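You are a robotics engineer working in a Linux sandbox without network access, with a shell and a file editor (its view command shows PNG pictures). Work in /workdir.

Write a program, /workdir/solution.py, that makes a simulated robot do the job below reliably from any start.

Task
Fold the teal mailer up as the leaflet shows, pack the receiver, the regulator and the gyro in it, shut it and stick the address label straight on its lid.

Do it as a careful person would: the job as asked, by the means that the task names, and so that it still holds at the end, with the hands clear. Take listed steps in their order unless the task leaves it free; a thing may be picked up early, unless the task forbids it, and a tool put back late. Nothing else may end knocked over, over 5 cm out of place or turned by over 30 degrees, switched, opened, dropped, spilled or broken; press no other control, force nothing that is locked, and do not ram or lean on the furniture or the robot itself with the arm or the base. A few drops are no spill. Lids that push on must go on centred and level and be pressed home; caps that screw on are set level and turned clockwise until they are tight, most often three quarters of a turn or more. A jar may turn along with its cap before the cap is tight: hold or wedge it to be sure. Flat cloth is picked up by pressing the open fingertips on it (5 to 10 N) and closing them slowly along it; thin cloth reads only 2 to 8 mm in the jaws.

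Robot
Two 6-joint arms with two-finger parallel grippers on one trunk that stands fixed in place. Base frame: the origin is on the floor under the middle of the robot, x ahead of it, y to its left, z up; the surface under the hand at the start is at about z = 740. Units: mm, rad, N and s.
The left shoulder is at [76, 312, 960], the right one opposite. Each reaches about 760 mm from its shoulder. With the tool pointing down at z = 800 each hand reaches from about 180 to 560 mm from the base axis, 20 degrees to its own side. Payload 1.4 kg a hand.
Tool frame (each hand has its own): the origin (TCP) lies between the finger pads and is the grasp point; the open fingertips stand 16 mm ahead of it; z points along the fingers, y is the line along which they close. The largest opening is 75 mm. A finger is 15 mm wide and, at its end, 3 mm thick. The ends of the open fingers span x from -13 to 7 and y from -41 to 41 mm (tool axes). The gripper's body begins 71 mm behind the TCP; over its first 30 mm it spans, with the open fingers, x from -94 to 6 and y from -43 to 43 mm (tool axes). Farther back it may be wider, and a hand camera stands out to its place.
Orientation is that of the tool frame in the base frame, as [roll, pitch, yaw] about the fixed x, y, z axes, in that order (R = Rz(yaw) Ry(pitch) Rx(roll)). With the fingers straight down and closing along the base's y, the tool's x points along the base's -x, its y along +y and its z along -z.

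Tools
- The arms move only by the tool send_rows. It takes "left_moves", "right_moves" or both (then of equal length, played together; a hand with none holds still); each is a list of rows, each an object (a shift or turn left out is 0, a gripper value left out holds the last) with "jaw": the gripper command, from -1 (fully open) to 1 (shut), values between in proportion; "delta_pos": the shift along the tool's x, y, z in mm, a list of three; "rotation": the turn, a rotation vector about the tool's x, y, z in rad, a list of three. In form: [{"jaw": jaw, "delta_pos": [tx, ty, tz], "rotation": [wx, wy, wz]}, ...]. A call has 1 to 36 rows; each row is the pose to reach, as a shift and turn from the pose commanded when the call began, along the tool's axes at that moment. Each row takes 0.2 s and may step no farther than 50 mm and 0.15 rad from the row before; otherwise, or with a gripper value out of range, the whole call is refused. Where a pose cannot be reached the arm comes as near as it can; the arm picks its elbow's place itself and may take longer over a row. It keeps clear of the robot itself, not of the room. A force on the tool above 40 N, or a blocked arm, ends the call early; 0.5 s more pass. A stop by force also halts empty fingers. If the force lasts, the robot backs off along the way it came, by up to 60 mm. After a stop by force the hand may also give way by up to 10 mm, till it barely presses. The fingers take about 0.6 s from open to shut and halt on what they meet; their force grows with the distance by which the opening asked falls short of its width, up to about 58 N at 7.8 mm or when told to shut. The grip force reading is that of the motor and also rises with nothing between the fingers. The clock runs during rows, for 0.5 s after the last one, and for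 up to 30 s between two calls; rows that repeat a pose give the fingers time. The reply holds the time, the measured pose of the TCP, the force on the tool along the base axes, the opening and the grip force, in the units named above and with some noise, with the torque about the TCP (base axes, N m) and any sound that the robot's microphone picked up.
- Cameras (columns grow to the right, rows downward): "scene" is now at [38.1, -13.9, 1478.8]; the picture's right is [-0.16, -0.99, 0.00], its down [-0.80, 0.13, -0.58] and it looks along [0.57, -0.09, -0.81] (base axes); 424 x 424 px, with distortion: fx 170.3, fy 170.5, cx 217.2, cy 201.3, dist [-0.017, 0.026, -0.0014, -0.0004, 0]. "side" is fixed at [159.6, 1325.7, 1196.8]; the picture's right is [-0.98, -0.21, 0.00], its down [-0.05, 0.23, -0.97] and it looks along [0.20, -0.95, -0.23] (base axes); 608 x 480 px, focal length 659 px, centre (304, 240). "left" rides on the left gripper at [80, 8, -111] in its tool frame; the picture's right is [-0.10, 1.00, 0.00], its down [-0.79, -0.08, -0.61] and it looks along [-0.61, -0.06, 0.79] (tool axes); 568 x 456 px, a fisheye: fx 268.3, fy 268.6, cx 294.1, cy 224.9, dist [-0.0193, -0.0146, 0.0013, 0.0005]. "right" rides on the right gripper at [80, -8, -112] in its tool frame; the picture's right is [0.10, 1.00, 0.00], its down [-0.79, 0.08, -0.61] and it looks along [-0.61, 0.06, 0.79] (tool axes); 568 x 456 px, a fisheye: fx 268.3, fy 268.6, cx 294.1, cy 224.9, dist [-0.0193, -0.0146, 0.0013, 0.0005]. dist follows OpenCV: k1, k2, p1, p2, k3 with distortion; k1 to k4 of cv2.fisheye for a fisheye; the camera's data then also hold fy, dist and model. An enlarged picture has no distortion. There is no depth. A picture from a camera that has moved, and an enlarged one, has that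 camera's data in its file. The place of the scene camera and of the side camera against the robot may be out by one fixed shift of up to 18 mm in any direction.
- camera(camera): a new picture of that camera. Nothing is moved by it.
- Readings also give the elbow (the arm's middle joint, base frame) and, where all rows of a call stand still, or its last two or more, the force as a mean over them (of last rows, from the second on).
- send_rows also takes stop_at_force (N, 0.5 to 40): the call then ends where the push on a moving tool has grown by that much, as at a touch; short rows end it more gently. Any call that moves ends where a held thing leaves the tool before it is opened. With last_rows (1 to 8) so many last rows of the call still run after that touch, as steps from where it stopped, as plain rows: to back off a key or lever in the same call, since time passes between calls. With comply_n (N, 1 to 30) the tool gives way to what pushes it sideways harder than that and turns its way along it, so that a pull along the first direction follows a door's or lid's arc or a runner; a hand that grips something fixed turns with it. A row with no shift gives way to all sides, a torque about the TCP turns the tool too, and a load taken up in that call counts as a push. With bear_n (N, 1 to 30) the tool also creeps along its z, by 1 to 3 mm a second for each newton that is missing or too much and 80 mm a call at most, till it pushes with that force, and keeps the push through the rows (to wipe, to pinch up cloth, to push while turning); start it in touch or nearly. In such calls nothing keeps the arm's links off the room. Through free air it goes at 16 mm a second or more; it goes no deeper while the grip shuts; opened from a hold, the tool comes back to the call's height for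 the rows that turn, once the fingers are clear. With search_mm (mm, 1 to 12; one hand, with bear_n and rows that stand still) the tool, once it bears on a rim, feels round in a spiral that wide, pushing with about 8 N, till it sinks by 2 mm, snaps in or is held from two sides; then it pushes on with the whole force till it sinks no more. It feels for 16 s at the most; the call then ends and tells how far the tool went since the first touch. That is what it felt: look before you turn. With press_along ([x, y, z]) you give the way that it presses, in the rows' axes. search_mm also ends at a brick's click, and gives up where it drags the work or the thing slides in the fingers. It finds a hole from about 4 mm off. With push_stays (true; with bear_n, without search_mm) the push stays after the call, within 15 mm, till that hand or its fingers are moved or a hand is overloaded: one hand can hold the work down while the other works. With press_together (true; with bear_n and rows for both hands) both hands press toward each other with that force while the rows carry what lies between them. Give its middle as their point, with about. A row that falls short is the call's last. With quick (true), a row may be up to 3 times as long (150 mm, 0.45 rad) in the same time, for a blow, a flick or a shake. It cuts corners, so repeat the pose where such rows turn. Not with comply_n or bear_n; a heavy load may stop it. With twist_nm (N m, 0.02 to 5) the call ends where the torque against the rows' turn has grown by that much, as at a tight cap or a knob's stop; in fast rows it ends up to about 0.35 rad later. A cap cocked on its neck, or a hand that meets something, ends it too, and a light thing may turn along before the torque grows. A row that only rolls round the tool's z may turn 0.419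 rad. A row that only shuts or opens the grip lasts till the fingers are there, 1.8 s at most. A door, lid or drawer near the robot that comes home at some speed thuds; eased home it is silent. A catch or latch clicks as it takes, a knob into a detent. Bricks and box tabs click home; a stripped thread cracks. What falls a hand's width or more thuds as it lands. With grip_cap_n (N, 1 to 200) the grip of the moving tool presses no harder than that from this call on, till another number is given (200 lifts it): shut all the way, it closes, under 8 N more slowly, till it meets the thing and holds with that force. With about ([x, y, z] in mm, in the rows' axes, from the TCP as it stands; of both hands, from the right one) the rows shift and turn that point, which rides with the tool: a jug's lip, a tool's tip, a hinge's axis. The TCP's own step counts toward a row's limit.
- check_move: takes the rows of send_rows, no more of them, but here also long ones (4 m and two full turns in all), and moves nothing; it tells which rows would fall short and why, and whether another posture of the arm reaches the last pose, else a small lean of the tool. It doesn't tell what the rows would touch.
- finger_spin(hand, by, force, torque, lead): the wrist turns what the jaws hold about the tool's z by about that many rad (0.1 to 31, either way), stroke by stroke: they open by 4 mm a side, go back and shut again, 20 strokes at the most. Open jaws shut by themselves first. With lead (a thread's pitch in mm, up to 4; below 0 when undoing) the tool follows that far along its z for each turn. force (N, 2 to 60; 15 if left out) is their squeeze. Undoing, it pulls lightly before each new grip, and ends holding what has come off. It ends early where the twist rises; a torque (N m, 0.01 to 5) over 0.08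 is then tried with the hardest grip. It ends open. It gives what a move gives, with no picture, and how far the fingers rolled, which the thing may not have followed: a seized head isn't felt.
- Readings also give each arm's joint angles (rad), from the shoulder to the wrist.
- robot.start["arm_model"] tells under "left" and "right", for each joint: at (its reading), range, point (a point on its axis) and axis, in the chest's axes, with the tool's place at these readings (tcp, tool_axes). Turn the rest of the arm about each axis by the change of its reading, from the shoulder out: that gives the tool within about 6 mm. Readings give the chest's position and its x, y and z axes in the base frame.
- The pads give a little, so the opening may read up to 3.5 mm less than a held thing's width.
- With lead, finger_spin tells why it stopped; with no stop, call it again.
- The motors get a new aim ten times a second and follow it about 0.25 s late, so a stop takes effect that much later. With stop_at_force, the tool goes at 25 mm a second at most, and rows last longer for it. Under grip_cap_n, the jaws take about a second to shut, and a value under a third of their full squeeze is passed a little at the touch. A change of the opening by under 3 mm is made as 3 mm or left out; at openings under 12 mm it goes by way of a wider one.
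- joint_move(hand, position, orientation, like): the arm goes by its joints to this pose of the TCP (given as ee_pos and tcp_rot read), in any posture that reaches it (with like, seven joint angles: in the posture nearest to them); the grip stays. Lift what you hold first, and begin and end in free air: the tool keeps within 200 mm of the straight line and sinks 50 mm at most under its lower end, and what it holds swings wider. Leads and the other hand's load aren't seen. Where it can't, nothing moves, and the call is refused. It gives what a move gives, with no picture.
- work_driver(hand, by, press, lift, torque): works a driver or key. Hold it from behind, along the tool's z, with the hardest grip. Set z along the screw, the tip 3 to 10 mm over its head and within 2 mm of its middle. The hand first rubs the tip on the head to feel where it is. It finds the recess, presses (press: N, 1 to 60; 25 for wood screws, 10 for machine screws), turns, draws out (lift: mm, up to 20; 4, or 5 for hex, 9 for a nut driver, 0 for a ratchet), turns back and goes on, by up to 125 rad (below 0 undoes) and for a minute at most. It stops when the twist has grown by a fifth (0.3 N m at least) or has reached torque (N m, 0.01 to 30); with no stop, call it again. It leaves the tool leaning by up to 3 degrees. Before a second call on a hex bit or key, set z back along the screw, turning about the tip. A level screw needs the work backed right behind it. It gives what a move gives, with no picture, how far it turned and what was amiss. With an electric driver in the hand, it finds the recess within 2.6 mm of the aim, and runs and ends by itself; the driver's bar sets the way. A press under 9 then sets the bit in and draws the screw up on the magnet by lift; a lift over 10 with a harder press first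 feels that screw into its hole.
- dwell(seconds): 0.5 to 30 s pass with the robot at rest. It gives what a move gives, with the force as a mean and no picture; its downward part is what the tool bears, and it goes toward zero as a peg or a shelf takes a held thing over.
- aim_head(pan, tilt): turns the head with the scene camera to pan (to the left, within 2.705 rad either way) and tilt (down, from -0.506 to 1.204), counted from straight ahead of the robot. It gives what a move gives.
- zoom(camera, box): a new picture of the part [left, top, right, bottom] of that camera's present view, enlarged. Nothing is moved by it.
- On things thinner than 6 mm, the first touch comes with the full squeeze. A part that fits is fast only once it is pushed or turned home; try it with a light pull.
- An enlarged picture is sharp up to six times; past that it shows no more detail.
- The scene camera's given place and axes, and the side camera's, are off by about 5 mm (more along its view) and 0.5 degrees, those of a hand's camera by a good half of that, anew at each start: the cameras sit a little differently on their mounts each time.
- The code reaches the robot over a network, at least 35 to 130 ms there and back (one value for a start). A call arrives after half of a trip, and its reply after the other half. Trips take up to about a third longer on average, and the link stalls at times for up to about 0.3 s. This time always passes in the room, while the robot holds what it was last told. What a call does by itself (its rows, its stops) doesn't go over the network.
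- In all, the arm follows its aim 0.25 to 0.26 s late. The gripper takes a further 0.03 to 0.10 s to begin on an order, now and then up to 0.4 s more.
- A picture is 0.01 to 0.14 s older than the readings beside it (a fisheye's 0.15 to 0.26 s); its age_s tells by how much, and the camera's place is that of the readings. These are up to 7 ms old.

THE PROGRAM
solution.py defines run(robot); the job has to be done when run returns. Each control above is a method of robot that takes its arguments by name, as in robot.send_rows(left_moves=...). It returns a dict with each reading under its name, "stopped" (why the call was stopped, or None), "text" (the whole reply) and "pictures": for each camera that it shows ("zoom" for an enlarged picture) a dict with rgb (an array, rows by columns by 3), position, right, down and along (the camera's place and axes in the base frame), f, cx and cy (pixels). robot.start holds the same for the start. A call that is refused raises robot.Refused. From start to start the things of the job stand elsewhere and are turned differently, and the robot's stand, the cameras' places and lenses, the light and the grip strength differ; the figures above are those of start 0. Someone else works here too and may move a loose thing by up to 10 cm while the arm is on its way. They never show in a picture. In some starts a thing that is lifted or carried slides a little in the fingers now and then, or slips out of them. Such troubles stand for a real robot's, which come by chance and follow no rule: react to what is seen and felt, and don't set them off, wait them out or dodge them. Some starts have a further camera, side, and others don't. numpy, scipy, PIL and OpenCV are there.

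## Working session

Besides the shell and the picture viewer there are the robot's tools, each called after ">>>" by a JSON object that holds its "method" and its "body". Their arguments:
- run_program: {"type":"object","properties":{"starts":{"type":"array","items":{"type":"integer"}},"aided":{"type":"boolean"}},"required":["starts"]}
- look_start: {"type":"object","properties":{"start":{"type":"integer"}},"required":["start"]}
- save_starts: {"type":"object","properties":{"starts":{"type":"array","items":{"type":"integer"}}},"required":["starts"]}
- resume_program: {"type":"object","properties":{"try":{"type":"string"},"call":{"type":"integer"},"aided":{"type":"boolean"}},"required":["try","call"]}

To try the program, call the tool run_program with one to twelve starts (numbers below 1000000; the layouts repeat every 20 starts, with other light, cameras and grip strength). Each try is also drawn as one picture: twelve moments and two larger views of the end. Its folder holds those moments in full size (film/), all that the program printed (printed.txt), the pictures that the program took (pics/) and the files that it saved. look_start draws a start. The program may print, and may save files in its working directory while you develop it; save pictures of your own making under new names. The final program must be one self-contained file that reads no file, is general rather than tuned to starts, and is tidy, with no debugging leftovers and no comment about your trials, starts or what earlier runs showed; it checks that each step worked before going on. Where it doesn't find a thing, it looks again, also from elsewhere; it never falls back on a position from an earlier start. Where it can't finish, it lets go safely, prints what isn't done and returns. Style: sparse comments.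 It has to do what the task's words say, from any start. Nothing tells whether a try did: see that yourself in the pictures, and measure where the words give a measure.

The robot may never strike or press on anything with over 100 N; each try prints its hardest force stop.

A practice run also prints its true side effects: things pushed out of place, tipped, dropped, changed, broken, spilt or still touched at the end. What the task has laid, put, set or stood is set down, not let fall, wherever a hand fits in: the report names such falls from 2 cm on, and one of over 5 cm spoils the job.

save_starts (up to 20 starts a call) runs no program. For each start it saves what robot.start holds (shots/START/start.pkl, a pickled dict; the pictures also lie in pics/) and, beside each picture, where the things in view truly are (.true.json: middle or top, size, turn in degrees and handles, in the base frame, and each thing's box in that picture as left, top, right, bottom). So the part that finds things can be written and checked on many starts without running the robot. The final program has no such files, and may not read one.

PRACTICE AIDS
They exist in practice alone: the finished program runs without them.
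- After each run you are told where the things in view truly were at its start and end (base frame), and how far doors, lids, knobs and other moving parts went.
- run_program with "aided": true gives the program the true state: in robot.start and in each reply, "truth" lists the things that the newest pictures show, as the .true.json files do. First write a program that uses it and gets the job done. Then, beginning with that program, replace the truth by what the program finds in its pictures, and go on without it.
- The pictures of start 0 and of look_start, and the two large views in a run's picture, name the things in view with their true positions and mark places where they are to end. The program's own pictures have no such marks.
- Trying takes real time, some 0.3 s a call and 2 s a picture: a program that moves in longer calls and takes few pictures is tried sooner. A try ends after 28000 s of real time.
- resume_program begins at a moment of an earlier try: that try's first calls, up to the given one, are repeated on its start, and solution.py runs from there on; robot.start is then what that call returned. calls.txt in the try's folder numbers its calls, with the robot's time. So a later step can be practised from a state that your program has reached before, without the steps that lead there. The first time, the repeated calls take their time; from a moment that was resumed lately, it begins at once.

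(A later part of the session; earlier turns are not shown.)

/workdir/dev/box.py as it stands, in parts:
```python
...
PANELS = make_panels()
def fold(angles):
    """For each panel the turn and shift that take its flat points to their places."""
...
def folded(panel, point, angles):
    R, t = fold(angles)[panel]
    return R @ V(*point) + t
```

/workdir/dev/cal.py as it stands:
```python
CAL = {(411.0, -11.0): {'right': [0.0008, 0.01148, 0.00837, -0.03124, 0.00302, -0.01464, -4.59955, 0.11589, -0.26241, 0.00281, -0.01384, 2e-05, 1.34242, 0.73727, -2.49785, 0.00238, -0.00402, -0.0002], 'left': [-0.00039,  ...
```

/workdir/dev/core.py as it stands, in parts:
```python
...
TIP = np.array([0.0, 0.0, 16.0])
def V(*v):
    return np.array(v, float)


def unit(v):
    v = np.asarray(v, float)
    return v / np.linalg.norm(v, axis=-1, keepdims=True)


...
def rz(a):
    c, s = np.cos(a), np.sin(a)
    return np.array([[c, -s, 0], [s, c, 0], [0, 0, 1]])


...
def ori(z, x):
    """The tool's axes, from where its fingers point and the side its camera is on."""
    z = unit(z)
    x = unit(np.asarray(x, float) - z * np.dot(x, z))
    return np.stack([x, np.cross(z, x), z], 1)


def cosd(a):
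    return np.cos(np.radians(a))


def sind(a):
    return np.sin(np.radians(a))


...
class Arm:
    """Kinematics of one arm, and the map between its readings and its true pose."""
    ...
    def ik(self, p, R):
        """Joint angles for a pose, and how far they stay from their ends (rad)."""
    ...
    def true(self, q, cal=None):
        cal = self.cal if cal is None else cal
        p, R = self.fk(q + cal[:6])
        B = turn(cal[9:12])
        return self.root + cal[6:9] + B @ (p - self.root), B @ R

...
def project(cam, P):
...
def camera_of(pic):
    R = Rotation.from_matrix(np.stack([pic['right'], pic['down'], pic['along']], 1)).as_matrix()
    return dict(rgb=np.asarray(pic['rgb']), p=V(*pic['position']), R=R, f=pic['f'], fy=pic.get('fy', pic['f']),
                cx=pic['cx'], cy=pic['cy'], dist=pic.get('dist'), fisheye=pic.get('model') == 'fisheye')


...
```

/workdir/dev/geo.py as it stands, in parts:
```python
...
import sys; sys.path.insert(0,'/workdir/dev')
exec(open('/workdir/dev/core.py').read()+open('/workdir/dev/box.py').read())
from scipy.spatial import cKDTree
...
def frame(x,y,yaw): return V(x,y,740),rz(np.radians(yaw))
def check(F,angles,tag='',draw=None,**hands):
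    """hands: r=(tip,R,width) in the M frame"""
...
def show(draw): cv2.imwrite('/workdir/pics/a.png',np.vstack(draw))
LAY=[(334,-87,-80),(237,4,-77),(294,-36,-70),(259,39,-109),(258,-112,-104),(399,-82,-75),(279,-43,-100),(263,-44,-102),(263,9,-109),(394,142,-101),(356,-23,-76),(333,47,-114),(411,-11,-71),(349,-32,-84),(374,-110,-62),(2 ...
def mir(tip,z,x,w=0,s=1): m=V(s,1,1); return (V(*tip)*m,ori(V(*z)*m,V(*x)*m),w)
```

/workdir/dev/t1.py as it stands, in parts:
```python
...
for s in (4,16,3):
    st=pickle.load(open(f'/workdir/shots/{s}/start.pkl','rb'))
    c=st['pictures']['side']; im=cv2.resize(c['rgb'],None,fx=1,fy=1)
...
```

View /workdir/start0/pics/000_scene.png

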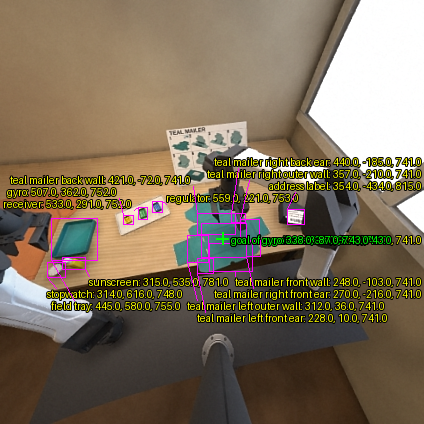

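```bash
cd /workdir; cat dev/pnp.py dev/e4.py dev/mkcal.py; ls runs/031_start18 runs/031_start18/pics; cat runs/031_start18/printed.txt
```

```text
import sys; sys.path.insert(0,'/workdir/dev')
from lib0 import *
from scipy.ndimage import map_coordinates
HALF=[(0,285),(58,285),(67,282.5),(74.5,275),(77,266),(77,228.4),(82.7,228.4),(82.7,221.7),(135.4,203),(135.4,167.8),(122,144.6),(108.5,131),(95,124),(83,121.5),None,
      (90.3,117.5),(117.4,115.4),(142.2,101.5),(142.2,63.5),(138.6,60),None,(142,56.8),(156.9,56.8),(156.9,53.3),(224,50.7),(224,40),None,(224,17),(224,-17),None,(224,-40),(224,-50.7),(156.9,-53.3),(156.9,-56.8),(142,-56.8),None,
      (138.6,-60),(142.2,-63.5),(142.2,-101.5),(117.4,-115.4),(90.3,-117.5),(90.3,-119.3),(12,-119.3),None,
      (84.4,18),(89.2,18),(89.2,41.4),(84.4,41.4),(84.4,18),None,(84.4,-41.4),(89.2,-41.4),(89.2,-18),(84.4,-18),(84.4,-41.4)]
def samples(step=5):
    P=[];N=[];I=[]
    for i,(a,b) in enumerate(zip(HALF,HALF[1:])):
        if a is None or b is None: continue
        a,b=A(*a),A(*b); L=np.linalg.norm(b-a); t=(b-a)/L
        if L<6: continue
        n=int(np.ceil((L-3)/step))
        for k in range(n):
            p=a+t*(1.5+(L-3)*(k+.5)/n)
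            for s in (1,-1): P.append([s*p[0],p[1],3]); N.append([-s*t[1],t[0],0]); I.append(i)
    return np.array(P),np.array(N),np.array(I)
PS,NS,IS=samples()
def teal(rgb):
    f=cv2.GaussianBlur(rgb.astype(np.float32),(0,0),0.7)
    return (f[...,1]*.6+f[...,2]*.4-f[...,0]), f.mean(-1)
def moved(c,x,about):
    R=Rot.from_rotvec(x[3:]).as_matrix(); d=dict(c)
    d['position']=about+R@(np.array(c['position'])-about)+x[:3]
    for k in('right','down','along'): d[k]=R@np.array(c[k])
    return d
def fit(c,O,M,about,draw=False):
    t,v=teal(c['rgb']); P=O+PS@M.T; N=NS@M.T
    x=np.zeros(6); H,W=t.shape
    for rng in (30,30,24,18,12,8,5,3,3,2.5):
        cc=moved(c,x,about)
        Q=P.copy(); facing=((cc['position']-P)*N).sum(1)>0; Q[facing,2]-=3
        u=project(cc,Q); n=project(cc,Q+N*.5)-u
        tt=project(cc,Q+np.cross(N,[0,0,1])*.5)-u; tt/=np.linalg.norm(tt,axis=1)[:,None]
        m=np.stack([-tt[:,1],tt[:,0]],1); m*=np.sign((m*n).sum(1))[:,None]
        s=np.arange(-rng-3,rng+3.01,.5)
        g=u[:,None]+s[None,:,None]*m[:,None]
        T=map_coordinates(t,[g[...,1]-.5,g[...,0]-.5],order=1,cval=np.nan); V=map_coordinates(v,[g[...,1]-.5,g[...,0]-.5],order=1,cval=0)
        inn=T[:,:-12]; out=T[:,12:]; vout=V[:,12:]
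        warm=-T*0+V
        step=(T[:,4:-8]-T[:,8:-4])
        ok=(inn>12)&(out<-3)&(vout>35)
        thin=(IS>=len(HALF)-11)
        ok[thin]=((inn>12)&(np.minimum(T[:,8:-4],T[:,10:-2])<0)&(V[:,9:-3]>35))[thin]
        sc=np.where(ok,np.nan_to_num(step),0)*(1-.4*np.abs(s[6:-6])/rng)
        k=sc.argmax(1); good=sc.max(1)>6; d=s[6:-6][k]
        if rng>6: good&=~thin
        J=np.stack([((project(moved(c,x+e,about),Q)-u)*m).sum(1)/e.sum() for e in np.diag([.1,.1,.1,1e-3,1e-3,1e-3])],1)
        dx=np.zeros(6); pr=np.array([1/10]*3+[1/.08]*3)
        for it in range(6):
            r=d-J@dx; w=good/(1+(r/(rng/3))**2)/(rng/3)**2
            dx=np.linalg.solve(J.T@(J*w[:,None])+np.diag(pr**2),J.T@(w*d)-pr**2*x)
        x=x+dx
    cov=np.linalg.inv(J.T@(J*w[:,None])+np.diag(pr**2))
    cc=moved(c,x,about)
    return x,cc,good,r,np.sqrt(np.diag(cov)),project(cc,Q),np.linalg.norm(Q-cc['position'],axis=1)
def blank(st):
    import json,glob
    L={'front wall':(0,-87.9),'back wall':(0,87.9),'right outer wall':(124.9,0),'left outer wall':(-124.9,0),'right front ear':(114.9,-86.7),'left front ear':(-114.9,-86.7),'right back ear':(114.9,86.7),'left back ear':(-114.9,86.7),'right inner wall':(194.1,0),'left inner wall':(-194.1,0),'right wall top':(159.8,0),'left wall top':(-159.8,0),'teal mailer':(0,0)}
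    a=np.array([L[n] for n in st if n in L]); b=np.array([st[n]['centre'][:2] for n in st if n in L])
    U,_,Vt=np.linalg.svd((b-b.mean(0)).T@(a-a.mean(0))); R=U@Vt; M=np.eye(3); M[:2,:2]=R
    return np.r_[b.mean(0)-R@a.mean(0),740],M
if __name__=='__main__':
    res={}
    for run in sys.argv[1:]:
        L=pickle.load(open(f'/workdir/runs/{run}/log.pkl','rb')); T={}
        for n,k,r in L:
            for t in r.get('truth',[]): T[t['name'].replace('teal mailer ','')]=t
        O,M=blank(T); ims=[]; res[run]=[]; E=[]
        for n,k,r in L:
            if 'left_ee_pos' in r: last=r
            if n!='camera': continue
            h=k['camera']; c=r['pictures'][h]; p=A(*last[h+'_ee_pos']); R=Rot.from_euler('xyz',last[h+'_tcp_rot']).as_matrix()
            x,cc,good,rr,sd,u,dist=fit(c,O,M,p)
            print(h[0],p,'dp',x[:3],'dR',np.degrees(x[3:]),'tool',R.T@x[:3],np.degrees(R.T@x[3:]),good.sum(),f'{np.std(rr[good]):.2f}',sd[:3].round(1))
            res[run].append((h,np.array(last[h+'_joint angles']),p,R,x,sd))
            E+= [(i,e*dd/268) for i,e,dd in zip(IS[good],rr[good],dist[good])]
            im=c['rgb'].copy()
            for q,g in zip(u,good): cv2.circle(im,(int(q[0]),int(q[1])),2,(255,0,0) if g else (255,255,0),-1)
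            ims.append(cv2.resize(im,(270,216),interpolation=cv2.INTER_AREA))
        E=np.array(E); print({HALF[int(i)]:round(np.median(E[E[:,0]==i,1]),1) for i in np.unique(E[:,0])})
    pickle.dump(res,open('/workdir/dev/pnp.pkl','wb'))
    cv2.imwrite('/workdir/pics/a.png',np.vstack([np.hstack(ims[i:i+7]) for i in range(0,28,7)])[...,::-1])
def run(robot):
    b = begin(robot)
    for h, sg in (('right', 1), ('left', -1)):
        o = 'left' if sg == 1 else 'right'
        b.go(o, (A(300, 330*sg, 960), DOWN, 1))
        for P, z, x in [((0,0,200),(0,0,-1),(0,-1,0)), ((0,0,100),(0,0,-1),(0,-1,0)), ((0,20,30),(0,0,-1),(0,-1,0)),
                        ((60,20,30),(0,0,-1),(1,-1,0)), ((60,20,30),(0,0,-1),(1,0,0)), ((60,20,30),(-0.6,0,-1),(1,0,0)), ((60,20,30),(-0.6,0,-1),(0,-1,0)),
                        ((60,20,40),(-1.5,0,-1),(0,-1,0)), ((60,60,30),(0,0.5,-1),(0,-1,0)), ((60,120,30),(-0.5,0.5,-1),(1,-1,0)), ((150,60,30),(0,0,-1),(0,-1,0)),
                        ((200,0,30),(0,0,-1),(0,-1,0)), ((0,20,30),(0,0,-1),(0,-1,0)), ((0,0,200),(0,0,-1),(0,-1,0))]:
            m = A(sg,1,1)
            b.go(h, (*b.W(A(*P)*m, ori(A(*z)*m, A(*x)*m)), 1), step=25)
            b.call('dwell', seconds=0.5)
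            b.cam(h)
    save()
import sys,pickle; sys.path.insert(0,'/workdir/dev')
from core import *
np.set_printoptions(precision=1,suppress=True,linewidth=200)
res=pickle.load(open('/workdir/dev/pnp.pkl','rb')); CAL={}
for run,D in res.items():
    st=pickle.load(open(f'/workdir/shots/{run.split("start")[1]}/start.pkl','rb'))
    key={'12':(411.,-11.),'18':(311.,-14.)}[run.split("start")[1]]; CAL[key]={}
    for h in HANDS:
        a=Arm(h); E=[d for d in D if d[0]==h]
        def f(x):
            r=[x/a.SPREAD]
            for _,q,p,R,e,sd in E:
                tp,tR=a.true(a.ik(p,R)[0],x)
                r.append((tp+tR@x[12:15]-p-e[:3])/.8); r.append(turn_of(tR@turn(x[15:])@(turn(e[3:])@R).T)/.003)
            return np.concatenate(r)
        o=least_squares(f,np.zeros(18),x_scale=a.SPREAD); x=o.x; CAL[key][h]=[round(float(v),5) for v in x]
        print(run,h,np.degrees(x[:6]),x[6:9],np.degrees(x[9:12]),x[12:15],np.degrees(x[15:]),o.fun[18:].std().round(2),np.sqrt(np.diag(np.linalg.inv(o.jac.T@o.jac)))[12:15])
open('/workdir/dev/cal.py','w').write(f'CAL = {CAL}\n')
runs/031_start18:
calls.txt
film
film.png
log.pkl
pics
printed.txt
solution.py
state23.pkl
state32.pkl
state47.pkl
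state5.pkl
state53.pkl
state68.pkl

runs/031_start18/pics:
000_left.json
000_left.png
000_right.json
000_right.png
000_scene.json
000_scene.png
000_side.json
000_side.png
001_zoom.json
001_zoom.png
042_zoom.json
042_zoom.png
057_zoom.json
057_zoom.png
083_zoom.json
083_zoom.png
088_zoom.json
088_zoom.png
-1 59.031540122337454 68.49343891820362
MARK 5
[9] slide  l 108,180,2 d -3,3,1 F 2,-2,2 w60 box 0,0,2 0 
[10] edge  l 99,181,3 d 7,2,-1 F 10,-2,1 w61 box 0,0,2 0 
[11] 7  l 98,182,12 d 7,1,-2 F 10,0,-1 w61 box 0,0,2 0 Lw=8
[12] 15  l 95,183,22 d 9,0,-5 F 10,0,0 w61 box 0,0,2 -1 Lw=19
[13] 22  l 94,182,27 d 9,1,-4 F 10,-1,1 w61 box 0,0,2 -1 Lw=25
[14] 30  l 92,182,31 d 8,1,-1 F 11,-1,3 w61 box 0,0,2 -1 Lw=30
[15] 37  l 89,181,34 d 7,2,1 F 11,0,4 w61 box 0,0,2 -1 Lw=36
[16] 45  l 85,181,39 d 6,2,1 F 10,0,6 w61 box 0,0,2 -1 Lw=42
[17] 52  l 82,181,42 d 4,2,3 F 9,-2,6 w61 box 0,0,2 -1 Lw=47
[18] free  l 113,184,51 d -2,-1,1 F -1,1,0 w60 box 0,0,2 -1 Lw=20
[20] under  l 99,187,20 d 1,-3,0 F 1,-1,1 w60 box 0,0,2 -1 Lw=20
[21] pinch  l 97,186,26 d 2,-2,-1 F -1,1,-2 w3 box 0,0,2 -1 Lw=54
MARK 23
[24] 16  l 98,175,60 d 2,-2,0 F -2,1,-5 w3 box 0,1,2 -1 Lw=55 B=15
[25] 32  l 98,151,88 d 1,1,1 F -1,2,-5 w3 box 0,0,2 0 Lw=56 B=30
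[26] 48  l 100,122,110 d 0,2,2 F -1,2,-5 w3 box 0,0,2 0 t1 Lw=55 B=45
[27] 64  l 101,88,124 d -1,3,3 F 0,3,-4 w3 box 0,-1,3 1 t1 Lw=55 B=60
[28] 80  l 101,53,129 d -1,2,3 F -1,4,-3 w3 box -1,-2,4 1 t1 Lw=55 Ro=2 B=75
[31] free  l 128,122,141 d 0,-3,-3 F -1,1,1 w75 box -1,-2,1 1 Lw=30 B=30
MARK 32
[38]  ! left hand out of reach, approached as far as the arm can: row 8 (row 8: the arm would meet the robot's body; short by 7.0 mm and 0.017 rad)
[40] 55  r 121,145,96 d -1,-1,0 F 1,4,0 box -1,-1,7 1 t3 Rw=6 Lo=3 Lfe=2
[41] 76  r 121,98,121 d -1,1,1 F 1,5,-1 box -1,-1,8 1 t4 Rw=13 Lo=3 Lbe=-2 Lfe=3 L=4
[42] 98  r 119,41,125 d 1,8,4 F 0,1,0 box -1,-3,2 0 Rw=10
[43] 120  r 119,-11,112 d 1,12,4 F 0,1,-1 box -1,-3,2 0 
[46] free  r 170,146,105 d 0,0,0 F -2,-3,-1 box -1,-3,2 0 Rw=10 Lw=24
MARK 47
[49]  ! left hand out of reach, approached as far as the arm can: row 4 (row 4: the arm would meet the robot's body; short by 8.0 mm and 0.0 rad)
[51] down  r 148,-2,2 d -3,6,3 F 0,-2,10 box 0,0,2 0 
[52] dragged  r 160,40,2 d -5,10,3 F 1,-1,10 box 14,65,2 -9 
[53]   r 156,49,109 d -1,1,5 F 1,1,-1 box 14,67,2 -10 Lw=24
MARK 53
[60] 86  r 117,64,121 d 3,13,7 F 1,3,0 box 0,0,2 0 Rw=10
[61] 118  r 120,-8,109 d 0,14,9 F 1,2,0 box 0,0,2 0 
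[62] 149  r 123,-61,62 d -3,12,11 F 0,0,1 box 0,0,2 0 
[63] 180  r 124,-79,3 d -4,8,3 F 1,-1,5 box 0,0,2 0 
[66] free  r 171,89,129 d -1,1,6 F 0,-1,0 box 0,0,2 0 Rw=10
MARK 68
```

```bash
cd /workdir; cat dump.py | head -30; python3 - <<'E'
import json,glob
d=json.load(open(glob.glob('shots/18/pics/*scene.true.json')[0]))
print(type(d))
for t in (d if isinstance(d,list) else d['things']): 
    if 'mailer ' not in t['name']: print(t)
E
```

```text
import pickle, json, glob, numpy as np
for s in range(20):
    st=pickle.load(open(f'shots/{s}/start.pkl','rb'))
    T={}
    for f in glob.glob(f'shots/{s}/pics/*.true.json'):
        for t in json.load(open(f))['things']: T[t['name']]=t
    print(s,'L',st['left_ee_pos'],'R',st['right_ee_pos'],st['head pan, tilt'],st['chest position'],{k:v['rgb'].shape[:2] for k,v in st['pictures'].items()})
    print('   ', '; '.join(f"{n} {[int(x) for x in t.get('centre',t.get('top'))]} {[int(x) for x in t['size']]} {int(t['yaw'])}" for n,t in T.items() if 'size' in t))
<class 'dict'>
{'name': 'teal mailer', 'centre': [311.0, -14.0, 741.0], 'size': [186.0, 113.0, 3.0], 'yaw': -72.0, 'tilt': 0, 'foot_top_z': [740.0, 743.0], 'box': [196, 221, 256, 265]}
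{'name': 'receiver', 'centre': [422.0, 374.0, 752.0], 'size': [56.0, 34.0, 16.0], 'yaw': -10.0, 'tilt': 0, 'foot_top_z': [744.0, 760.0], 'box': [115, 204, 130, 220]}
{'name': 'regulator', 'centre': [412.0, 300.0, 753.0], 'size': [52.0, 32.0, 18.0], 'yaw': -3.0, 'tilt': 0, 'foot_top_z': [744.0, 762.0], 'box': [135, 206, 148, 222]}
{'name': 'gyro', 'centre': [432.0, 449.0, 752.0], 'size': [42.0, 30.0, 16.0], 'yaw': -1.0, 'tilt': 0, 'foot_top_z': [744.0, 760.0], 'box': [97, 204, 110, 215]}
{'name': 'address label', 'centre': [358.0, -368.0, 815.0], 'size': [85.0, 70.0, 0.0], 'yaw': -70.0, 'tilt': 0, 'foot_top_z': [815.0, 816.0], 'box': [315, 209, 349, 234]}
{'name': 'sunscreen', 'centre': [265.0, 585.0, 781.0], 'size': [40.0, 26.0, 82.0], 'yaw': -100.0, 'tilt': 0, 'foot_top_z': [740.0, 822.0], 'box': [32, 241, 58, 256]}
```

```bash
cd /workdir; cat > dev/lay.py <<'E'
import json,glob,numpy as np,cv2,sys
sys.path.insert(0,'/workdir/dev')
exec(open('/workdir/dev/core.py').read()+open('/workdir/dev/box.py').read())
def truth(s):
    T={}
    for f in glob.glob(f'/workdir/shots/{s}/pics/*.true.json'):
        for t in json.load(open(f))['things']: T[t['name']]=t
    return T
if __name__=='__main__':
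  ims=[]
  for s in range(20):
    T=truth(s); im=np.full((270,380,3),255,np.uint8)
    U=lambda P:(np.c_[190-P[:,1]*.32,265-(P[:,0]-50)*.32]).astype(np.int32)
    def rect(c,yaw,a,b,col): cv2.polylines(im,[U(np.array([(a,b),(-a,b),(-a,-b),(a,-b)])@rz(np.radians(yaw))[:2,:2].T+c[:2])],True,col)
    m=T['teal mailer']
    for n,p in PANELS.items(): cv2.polylines(im,[U(np.array(p[3])@rz(np.radians(m['yaw']))[:2,:2].T+m['centre'][:2])],True,(150,150,0))
    P=np.array([T[n]['centre'] for n in ('receiver','regulator','gyro') if n in T]); d=np.linalg.svd(P[:,:2]-P[:,:2].mean(0))[2][0]
    rect(P.mean(0),np.degrees(np.arctan2(d[1],d[0])),125,70,(100,100,100))
    l=T.get('address label')
    if l: rect(V(*l['centre'])+rz(np.radians(l['yaw']))@V(0,48,0),l['yaw'],60,59,(0,0,0)); rect(V(*l['centre']),l['yaw'],42,35,(0,0,255))
    rect(V(0,0),0,160,450,(0,120,200)); rect(V(390,0),90,227,57,(255,0,255))
    cv2.putText(im,str(s),(3,14),0,.5,(0,0,0)); ims.append(im)
  cv2.imwrite('/workdir/pics/a.png',np.vstack([np.hstack(ims[i:i+5]) for i in range(0,20,5)]))
E
python3 dev/lay.py
```

```text
(no output)
```

View /workdir/pics/a.png

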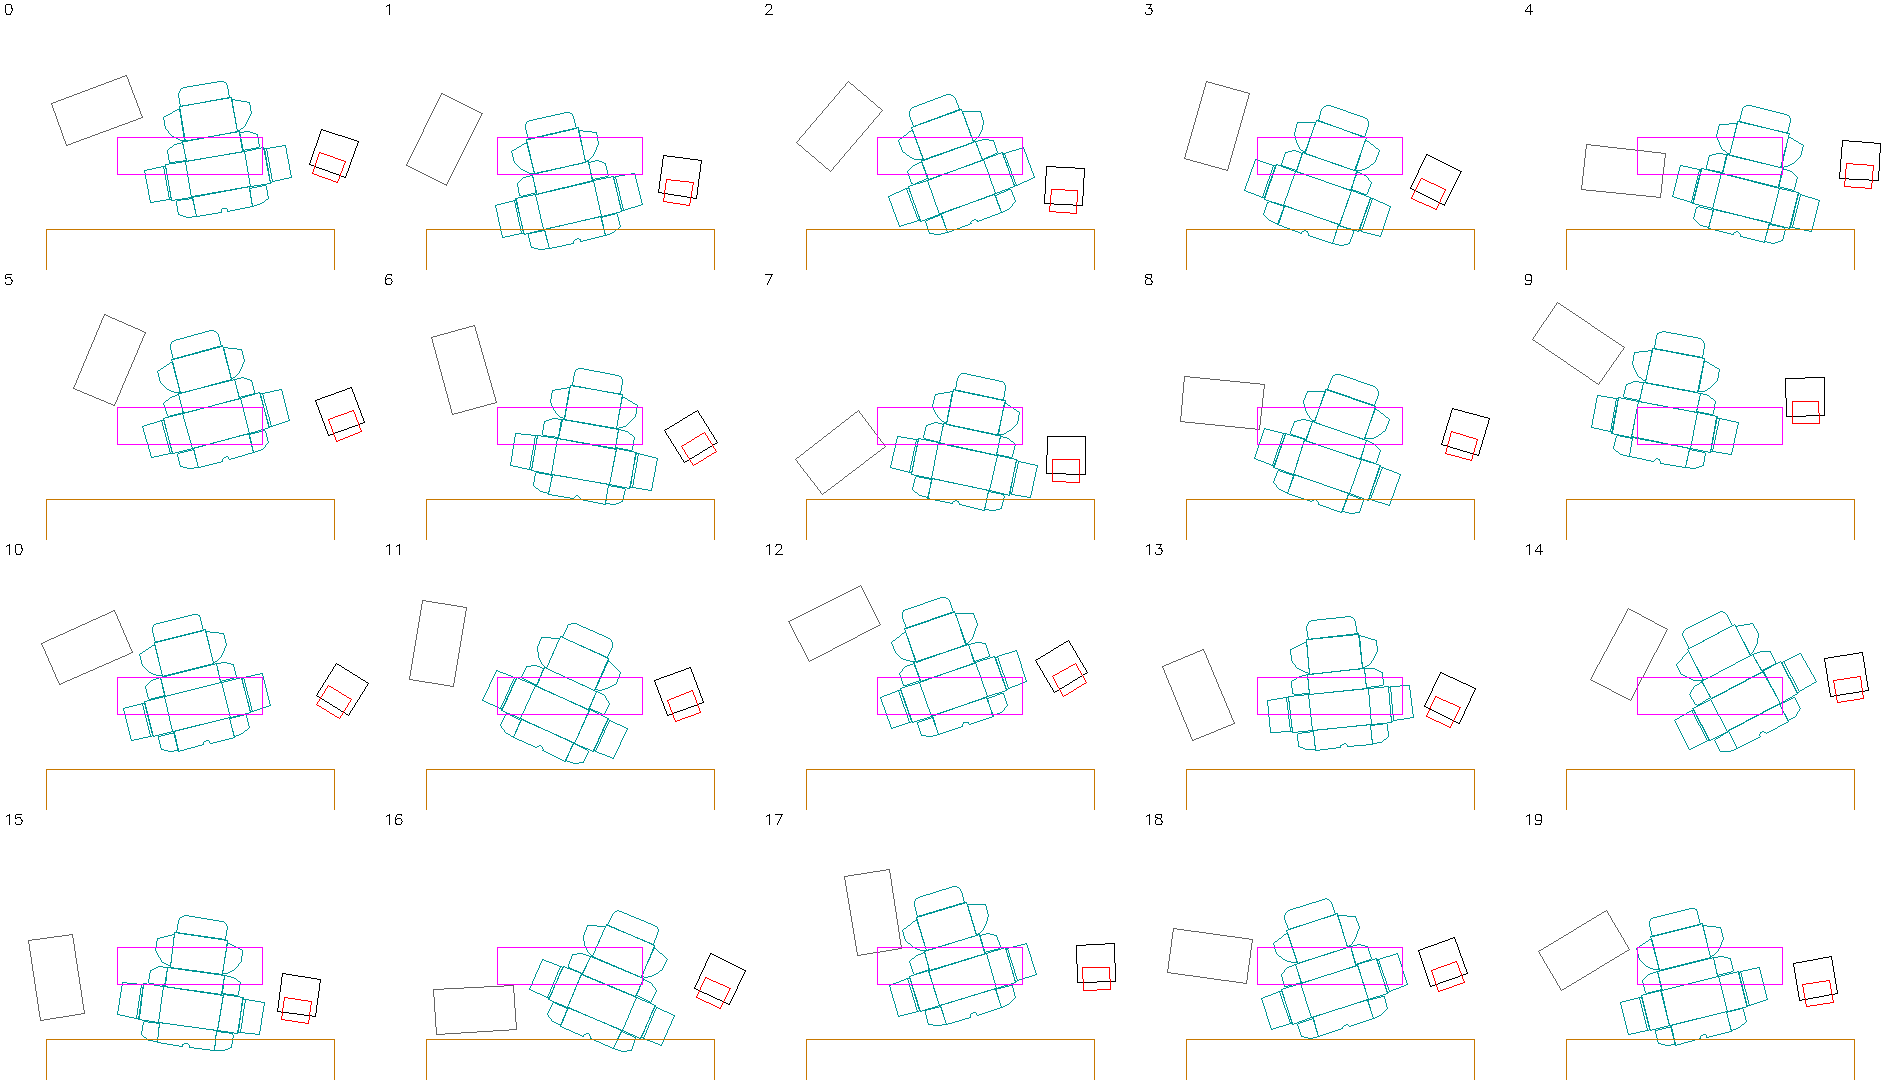

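```bash
cd /workdir/dev; cat > t11.py <<'E'
from geo import *
def grip(a,s,w=55,k=None):
    k = a*0.6-15 if k is None else k
    Q = fold({'back': a, 'wing+': w})['wing+'][0] @ rz(np.radians(k))@ori((-1,0,0),(0,-1,0))
    return mir(folded('wing+', (112, 184, 1.5), {'back': a, 'wing+': w}),Q[:,2],Q[:,0],3,s)
def hands(s,w,h): return dict(r=w,l=h) if s>0 else dict(l=w,r=h)
d=[]
for L,s in [(LAY[1],-1),(LAY[4],1),(LAY[15],1),((390,0,-90),1),((390,-90,-90),1),((390,90,-90),1)]:
    print(L,s)
    for a,k in [(0,-15),(40,10),(80,33),(80,60),(100,45),(100,70),(115,85)]:
        check(frame(*L),{'back':a,'wing+' if s>0 else 'wing-':55},f'{a} {k}',d if L==(390,0,-90) and a>=100 else None,**hands(s,grip(a,s,55,k),mir((-60,-15,3),(0.5,0.1,-1),(-1,0,0),0,s)))
show(d)
E
python3 t11.py | sed 's/finger:wing.=-\?[0-9]*//; s/finger:base=-\?[0-9]*//'
```

```text
(237, 4, -77) -1
0 -15 | l m40(j3) plank83  | r m30(j3) plank12  | gap 153 body-cam
40 10 | l m28(j3) plank45  | r m30(j3) plank12  | gap 145 wrist-body
80 33 | l m15(j3) plank15  | r m30(j3) plank12  | gap 101 wrist-body
80 60 | l m41(j3) plank85  body:tuck=9 | r m30(j3) plank12  | gap 85 wrist-body
100 45 | l m15(j3) plank0  | r m30(j3) plank12  wrist:tuck=-1 | gap 93 wrist-body
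100 70 | l m36(j3) plank49  body:tuck=-0 | r m30(j3) plank12  wrist:tuck=-1 | gap 51 wrist-body
115 85 | l m41(j3) plank16 finger:lid=-1 body:tuck=-1 | r m30(j3) plank12  body:lid=-1 wrist:tuck=2 | gap 47 wrist-wrist
(258, -112, -104) 1
0 -15 | r m47(j3) plank101  | l m56(j3) plank34  | gap 153 cam-body
40 10 | r m32(j3) plank59  | l m56(j3) plank34  | gap 143 body-wrist
80 33 | r m10(j3) plank15  | l m56(j3) plank34  | gap 96 body-wrist
80 60 | r m35(j3) plank86  body:tuck=9 | l m56(j3) plank34  | gap 83 body-wrist
100 45 | r m2(j3) plank0  | l m56(j3) plank34  wrist:tuck=0 | gap 82 body-wrist
100 70 | r m23(j3) plank61 finger:tuck=-1 body:tuck=-0 | l m56(j3) plank34  wrist:tuck=0 | gap 45 body-wrist
115 85 | r m23(j3) plank31 finger:lid=-1 body:tuck=0 | l m56(j3) plank34  body:lid=-1 wrist:tuck=0 | gap 41 body-wrist
(257, -3, -98) 1
0 -15 | r m52(j3) plank120  | l m32(j3) plank30  | gap 153 cam-body
40 10 | r m37(j3) plank77  | l m32(j3) plank30  | gap 144 body-wrist
80 33 | r m18(j3) plank15  | l m32(j3) plank30  | gap 98 body-wrist
80 60 | r m47(j3) plank89  body:tuck=9 | l m32(j3) plank30  | gap 84 body-wrist
100 45 | r m13(j3) plank0  | l m32(j3) plank30  wrist:tuck=0 | gap 88 body-wrist
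100 70 | r m37(j3) plank61 finger:tuck=-1 body:tuck=-0 | l m32(j3) plank30  wrist:tuck=0 | gap 48 body-wrist
115 85 | r m40(j3) plank37 finger:lid=-1 body:tuck=0 | l m32(j3) plank30  body:lid=-1 wrist:tuck=1 | gap 47 body-wrist
(390, 0, -90) 1
0 -15 | r m46(j3) plank233  | l m56(j3) plank159  | gap 153 cam-body
40 10 | r m60(j5) plank225  | l m56(j3) plank159  | gap 146 body-wrist
80 33 | r m47(j3) plank134  | l m56(j3) plank159  | gap 103 body-wrist
80 60 | r m48(j4) plank188  body:tuck=9 | l m56(j3) plank159  | gap 85 body-wrist
100 45 | r m31(j3) plank83  | l m56(j3) plank159  wrist:tuck=-1 | gap 98 body-wrist
100 70 | r m60(j3) plank124 finger:tuck=-1 body:tuck=-0 | l m56(j3) plank159  wrist:tuck=-1 | gap 54 body-wrist
115 85 | r m55(j3) plank86 finger:lid=-1 body:tuck=0 | l m56(j3) plank159  body:lid=-1 wrist:tuck=2 | gap 55 body-wrist
(390, -90, -90) 1
0 -15 | r m47(j3) plank237  | l m72(j3) plank159  | gap 153 cam-body
40 10 | r m54(j5) plank225  | l m72(j3) plank159  | gap 143 body-wrist
80 33 | r m42(j3) plank134  | l m72(j3) plank159  | gap 96 body-wrist
80 60 | r m48(j4) plank188  body:tuck=9 | l m72(j3) plank159  | gap 83 body-wrist
100 45 | r m23(j3) plank83  | l m72(j3) plank159  wrist:tuck=0 | gap 82 body-wrist
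100 70 | r m50(j3) plank124 finger:tuck=-1 body:tuck=-0 | l m72(j3) plank159  wrist:tuck=0 | gap 45 body-wrist
115 85 | r m43(j3) plank86 finger:lid=-1 body:tuck=0 | l m72(j3) plank159  body:lid=-1 wrist:tuck=-1 | gap 41 body-wrist
(390, 90, -90) 1
0 -15 | r m36(j3) plank215  | l m47(j3) plank159  | gap 153 cam-body
40 10 | r m67(j5) plank225  | l m47(j3) plank159  | gap 149 body-body
80 33 | r m57(j3) plank134  | l m47(j3) plank159  | gap 113 finger-body
80 60 | r m44(j4) plank188  body:tuck=9 | l m47(j3) plank159  | gap 93 body-wrist
100 45 | r m44(j3) plank83  | l m47(j3) plank159  wrist:lid=-0 | gap 104 finger-finger
100 70 | r m60(j4) plank124 finger:tuck=-1 body:tuck=-0 | l m47(j3) plank159  wrist:lid=-0 | gap 76 body-wrist
115 85 | r m57(j4) plank86 finger:lid=-1 body:tuck=0 | l m47(j3) plank159  body:lid=-1 wrist:tuck=0 | gap 58 wrist-wrist
```

```bash
cd /workdir/dev; cat > t11.py <<'E'
from geo import *
UP=V(0,0,1)
def corner(R, way): return R @ (np.tanh(8 * (R.T @ V(*way))) * V(6.5, 3, 0))
def behind(panel, edge, R, angles, reach):
    Q, t = fold(angles)[panel]; n, d = Q[:, 2], R[:, 2]
    return Q @ V(*edge) + t + reach * (d - max(d @ n, 0) * n) - corner(R, n)
d=[]
for L in [(380,0,-90),(380,-100,-90),(380,80,-90)]:
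    print(L)
    for a in (40,60,90,120,150,165,180):
        lean=np.interp(a,(60,120,180),(68,55,25)); roll=np.interp(a,(100,175),(-90,-10))
        R=ori((-sind(lean),0,-cosd(lean)),(cosd(roll)*cosd(lean),sind(roll),-cosd(roll)*sind(lean)))
        A={'back':a,'wing+':30*(a<150)}
        check(frame(*L),A,f'{a}',d if L==(380,0,-90) and a in(40,120,180) else None,r=(behind('tuck',(77,242,0),R,A,24),R,0),l=mir((-195,0,3),(0.55,0,-1),(-1,0,0),75))
show(d)
E
python3 t11.py | sed 's/finger:inner.=-\?[0-9]*//; s/finger:base=-\?[0-9]*//'
```

```text
(380, 0, -90)
40 | r m-18(j3) plank198 finger:lid=-1 | l m39(j6) plank159  | gap 238 finger-finger
60 | r m21(j5) plank235 finger:tuck=-1 | l m39(j6) plank159  | gap 225 finger-finger
90 | r m28(j5) plank209 finger:tuck=0 | l m39(j6) plank159  | gap 213 finger-finger
120 | r m37(j5) plank126 finger:lid=0 | l m39(j6) plank159  body:wing-=13 | gap 206 finger-finger
150 | r m44(j3) plank60 finger:tuck=0 | l m39(j6) plank159  | gap 202 finger-finger
165 | r m39(j3) plank54 finger:tuck=1 | l m39(j6) plank159  | gap 177 finger-finger
180 | r m37(j3) plank47 finger:tuck=-0 | l m39(j6) plank159  | gap 161 finger-finger
(380, -100, -90)
40 | r m-43(j3) plank201 finger:wing+=-1 body:wing+=5 | l m57(j6) plank159  | gap 222 finger-finger
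60 | r m1(j4) plank216 finger:tuck=-1 | l m57(j6) plank159  | gap 225 finger-finger
90 | r m27(j4) plank209 finger:tuck=0 | l m57(j6) plank159  | gap 213 finger-finger
120 | r m33(j5) plank126 finger:lid=0 | l m57(j6) plank159  body:wing-=13 | gap 206 finger-finger
150 | r m40(j3) plank60 finger:tuck=0 | l m57(j6) plank159  | gap 202 finger-finger
165 | r m30(j3) plank54 finger:tuck=1 | l m57(j6) plank159  | gap 177 finger-finger
180 | r m25(j3) plank47 finger:tuck=-0 | l m57(j6) plank159  | gap 161 finger-finger
(380, 80, -90)
40 | r m-16(j3) plank187 finger:tuck=-0 | l m23(j6) plank159  | gap 241 finger-finger
60 | r m25(j5) plank229 finger:tuck=-1 | l m23(j6) plank159  | gap 225 finger-finger
90 | r m33(j5) plank209 finger:tuck=0 | l m23(j6) plank159  | gap 213 finger-finger
120 | r m42(j5) plank126 finger:lid=0 | l m23(j6) plank159  body:wing-=13 | gap 206 finger-finger
150 | r m54(j3) plank60 finger:tuck=0 | l m23(j6) plank159  | gap 202 finger-finger
165 | r m51(j3) plank54 finger:tuck=1 | l m23(j6) plank159  | gap 177 finger-finger
180 | r m52(j3) plank47 finger:tuck=-0 | l m23(j6) plank159  | gap 161 finger-finger
```

View /workdir/pics/a.png

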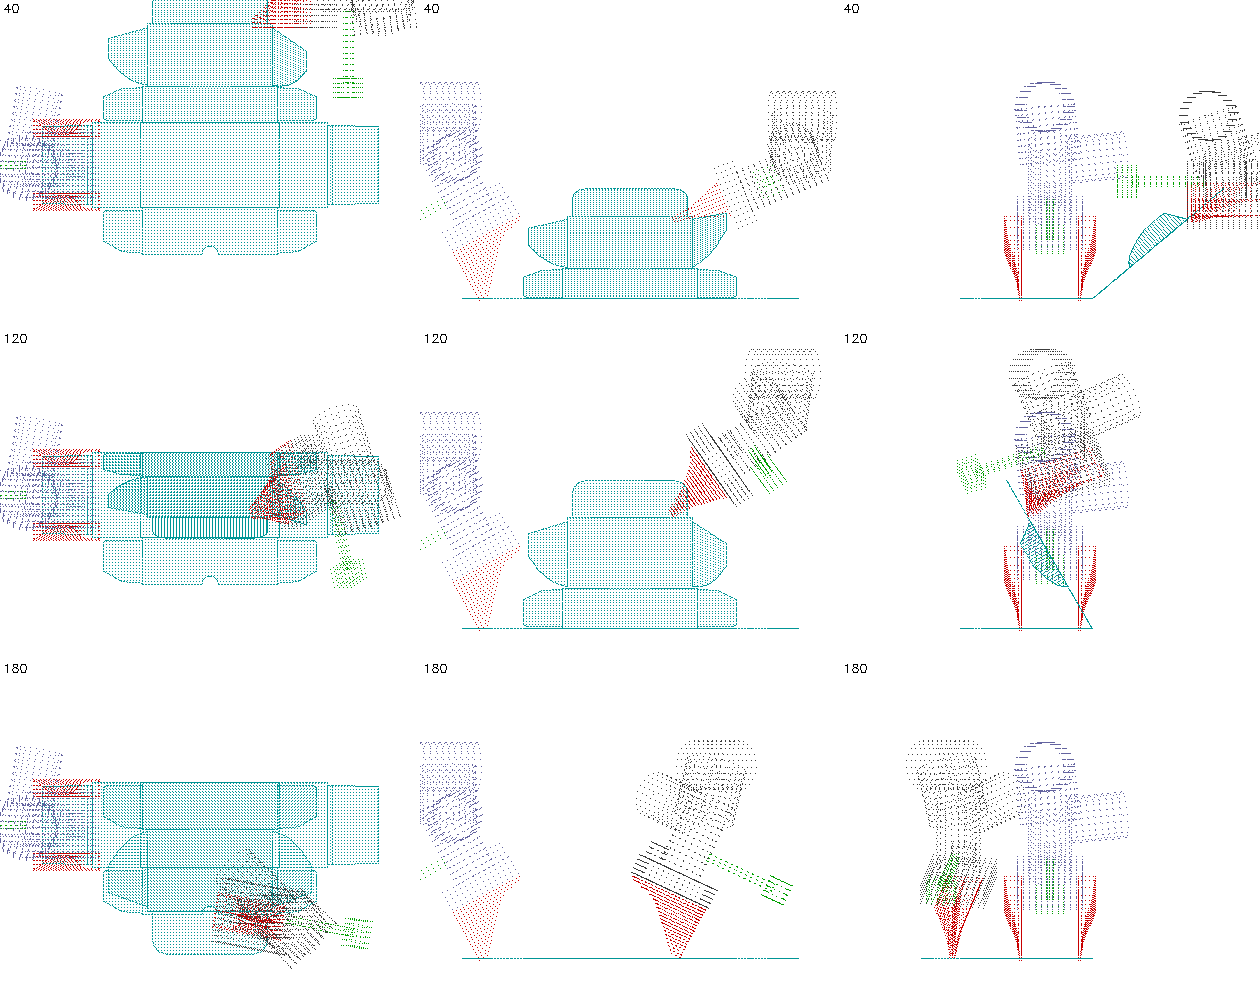

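```bash
cd /workdir/dev; cat > t12.py <<'E'
from lay import *
import pickle
ims=[]
for s in range(20):
    st=pickle.load(open(f'/workdir/shots/{s}/start.pkl','rb')); c=camera_of(st['pictures']['scene'])
    X,Y=np.meshgrid(np.arange(850,100,-3.),np.arange(480,-480,-3.),indexing='ij')
    u=project(c,np.stack([X,Y,X*0+740],-1)).astype(np.float32)-.5
    im=cv2.remap(c['rgb'],u[...,0],u[...,1],cv2.INTER_CUBIC)[...,::-1].copy()
    for x in range(200,850,100):
        r=int((850-x)/3); im[r,::4]=(0,0,255); cv2.putText(im,str(x),(0,r),0,.35,(0,0,255))
    cv2.putText(im,str(s),(290,14),0,.5,(0,0,255)); ims.append(im)
cv2.imwrite('/workdir/pics/a.png',np.vstack([np.hstack(ims[i:i+5]) for i in range(0,20,5)]))
E
python3 t12.py
```

```text
(no output)
```

View /workdir/pics/a.png

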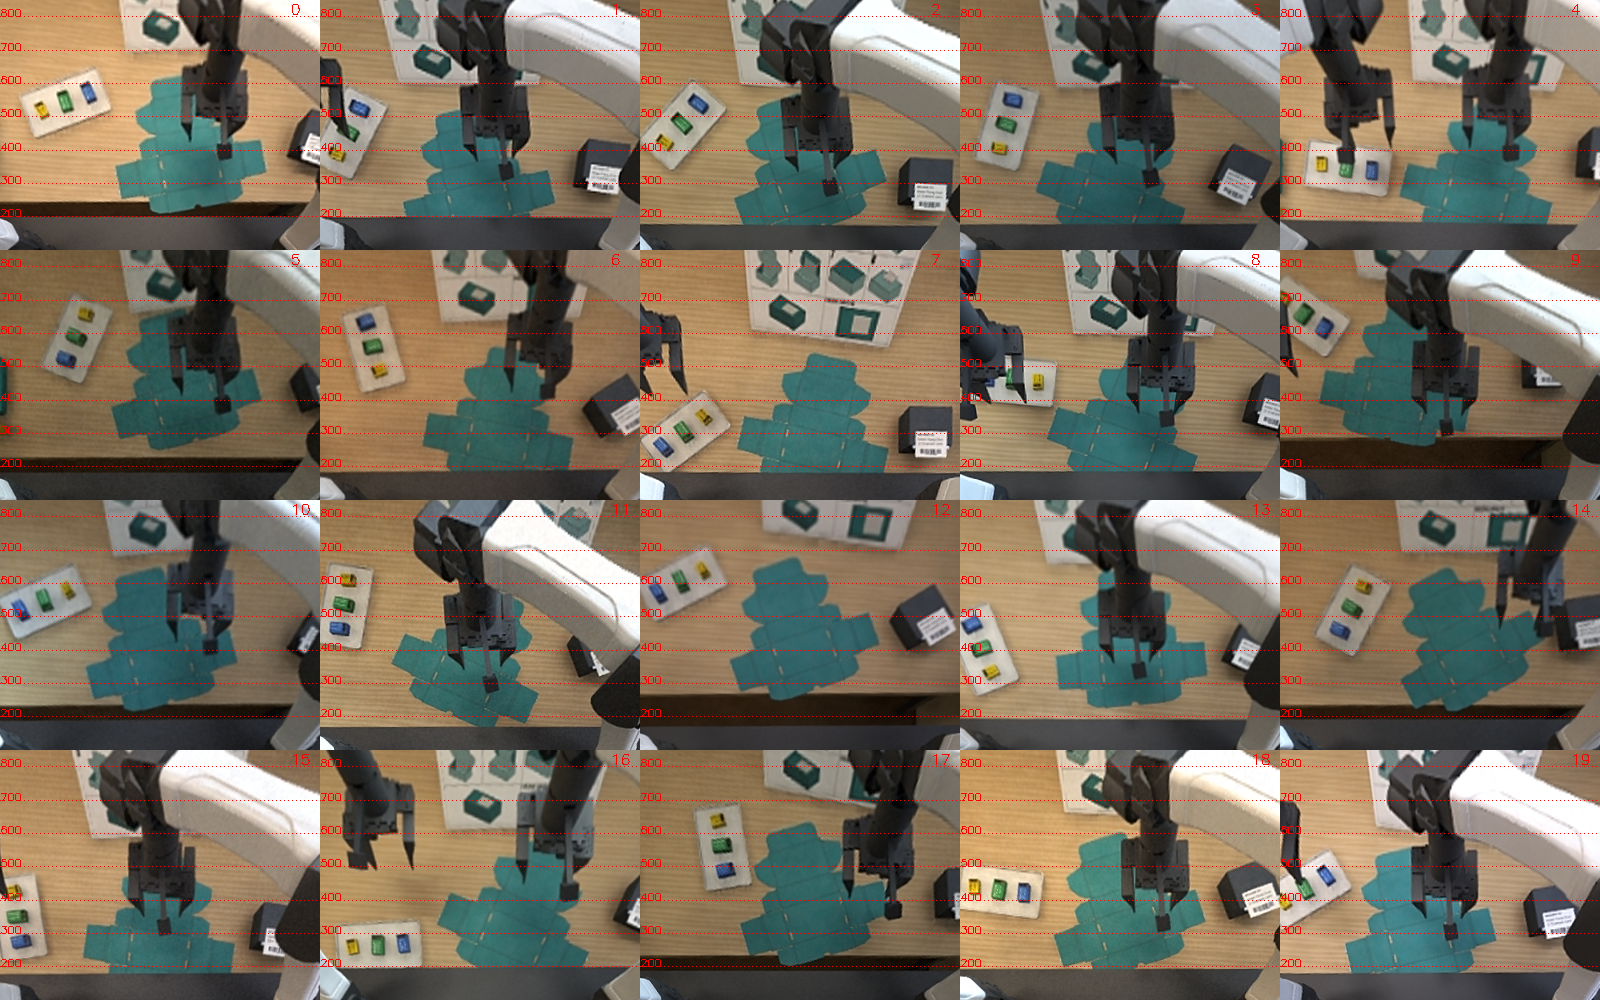

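```bash
cd /workdir/dev; cat > t11.py <<'E'
from geo import *
UP=V(0,0,1)
def corner(R, way): return R @ (np.tanh(8 * (R.T @ V(*way))) * V(6.5, 3, 0))
def behind(panel, edge, R, angles, reach):
    Q, t = fold(angles)[panel]; n, d = Q[:, 2], R[:, 2]
    return Q @ V(*edge) + t + reach * (d - max(d @ n, 0) * n) - corner(R, n)
A=Arm('right')
def mg(L,p,R):
    O,M=frame(*L); return np.degrees(A.ik(O+M@p-M@R@TIP,M@R)[1])
LS=[(375,-90,-90),(375,80,-90),(400,80,-90),(400,-60,-90)]
for a in (45,55,70,90,120,150,175):
  for fw in ((0.2,0.45,0.7) if a<80 else (-0.1,0.1,0.3)):
    o=f'{a} {fw}'
    for dn in (0.1,0.4,0.8) if a<130 else (0.8,1.5,3):
      best=[]
      for roll in range(-180,180,30):
        d=unit((-1,fw,-dn)); R=ori(d,(0,-1,0))@rz(np.radians(roll))
        p=behind('tuck',(77,242,0),R,{'back':a},24); best.append((min(mg(L,p,R) for L in LS),roll,R[:,0]))
      best.sort(key=lambda b:-b[0]); n=fold({'back':a})['lid'][0][:,2]
      o+=f' | dn{dn} side{d@n/d[0]:.1f} m{best[0][0]:.0f}@{best[0][1]} m0={[b[0] for b in best if b[1]==0][0]:.0f}'
    print(o)
print(ori((-1,0,-.4),(0,-1,0))@rz(1.57)[:,0])
E
python3 t11.py
```

```text
45 0.2 | dn0.1 side0.2 m9@-150 m0=8 | dn0.4 side0.4 m22@-120 m0=21 | dn0.8 side0.7 m30@-90 m0=-13
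45 0.45 | dn0.1 side0.4 m23@-150 m0=19 | dn0.4 side0.6 m31@-120 m0=27 | dn0.8 side0.9 m43@-90 m0=36
45 0.7 | dn0.1 side0.6 m29@-30 m0=27 | dn0.4 side0.8 m41@-120 m0=35 | dn0.8 side1.1 m49@-90 m0=45
55 0.2 | dn0.1 side0.2 m9@-150 m0=7 | dn0.4 side0.4 m22@-120 m0=21 | dn0.8 side0.6 m39@-90 m0=19
55 0.45 | dn0.1 side0.4 m23@-150 m0=19 | dn0.4 side0.6 m31@-120 m0=27 | dn0.8 side0.8 m43@-90 m0=41
55 0.7 | dn0.1 side0.6 m28@-30 m0=26 | dn0.4 side0.8 m41@-120 m0=35 | dn0.8 side1.0 m49@-90 m0=45
70 0.2 | dn0.1 side0.2 m9@-150 m0=7 | dn0.4 side0.3 m22@-120 m0=21 | dn0.8 side0.5 m39@-90 m0=38
70 0.45 | dn0.1 side0.5 m23@-150 m0=19 | dn0.4 side0.6 m31@-120 m0=27 | dn0.8 side0.7 m44@-90 m0=41
70 0.7 | dn0.1 side0.7 m27@-60 m0=22 | dn0.4 side0.8 m41@-120 m0=35 | dn0.8 side0.9 m50@-90 m0=45
90 -0.1 | dn0.1 side-0.1 m-17@60 m0=-25 | dn0.4 side-0.1 m17@60 m0=13 | dn0.8 side-0.1 m25@-90 m0=20
90 0.1 | dn0.1 side0.1 m4@-90 m0=4 | dn0.4 side0.1 m21@-90 m0=20 | dn0.8 side0.1 m38@-90 m0=37
90 0.3 | dn0.1 side0.3 m14@-150 m0=11 | dn0.4 side0.3 m25@-120 m0=23 | dn0.8 side0.3 m41@-90 m0=39
120 -0.1 | dn0.1 side-0.1 m-1@30 m0=-4 | dn0.4 side-0.3 m20@30 m0=20 | dn0.8 side-0.5 m37@30 m0=36
120 0.1 | dn0.1 side0.0 m4@-90 m0=4 | dn0.4 side-0.1 m21@-90 m0=20 | dn0.8 side-0.3 m39@-90 m0=37
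120 0.3 | dn0.1 side0.2 m12@-90 m0=8 | dn0.4 side0.1 m26@-90 m0=22 | dn0.8 side-0.1 m41@-60 m0=39
150 -0.1 | dn0.8 side-0.7 m37@-60 m0=37 | dn1.5 side-1.3 m46@0 m0=46 | dn3 side-2.6 m49@0 m0=49
150 0.1 | dn0.8 side-0.6 m35@0 m0=35 | dn1.5 side-1.2 m40@0 m0=40 | dn3 side-2.5 m47@-30 m0=46
150 0.3 | dn0.8 side-0.5 m25@0 m0=25 | dn1.5 side-1.1 m33@0 m0=33 | dn3 side-2.4 m43@-30 m0=43
175 -0.1 | dn0.8 side-0.8 m34@0 m0=34 | dn1.5 side-1.5 m33@0 m0=33 | dn3 side-3.0 m36@-30 m0=35
175 0.1 | dn0.8 side-0.8 m25@0 m0=25 | dn1.5 side-1.5 m27@0 m0=27 | dn3 side-3.0 m33@-30 m0=32
175 0.3 | dn0.8 side-0.8 m16@0 m0=16 | dn1.5 side-1.5 m21@0 m0=21 | dn3 side-3.0 m30@-30 m0=29
[-0.4 -0.   0.9]
```

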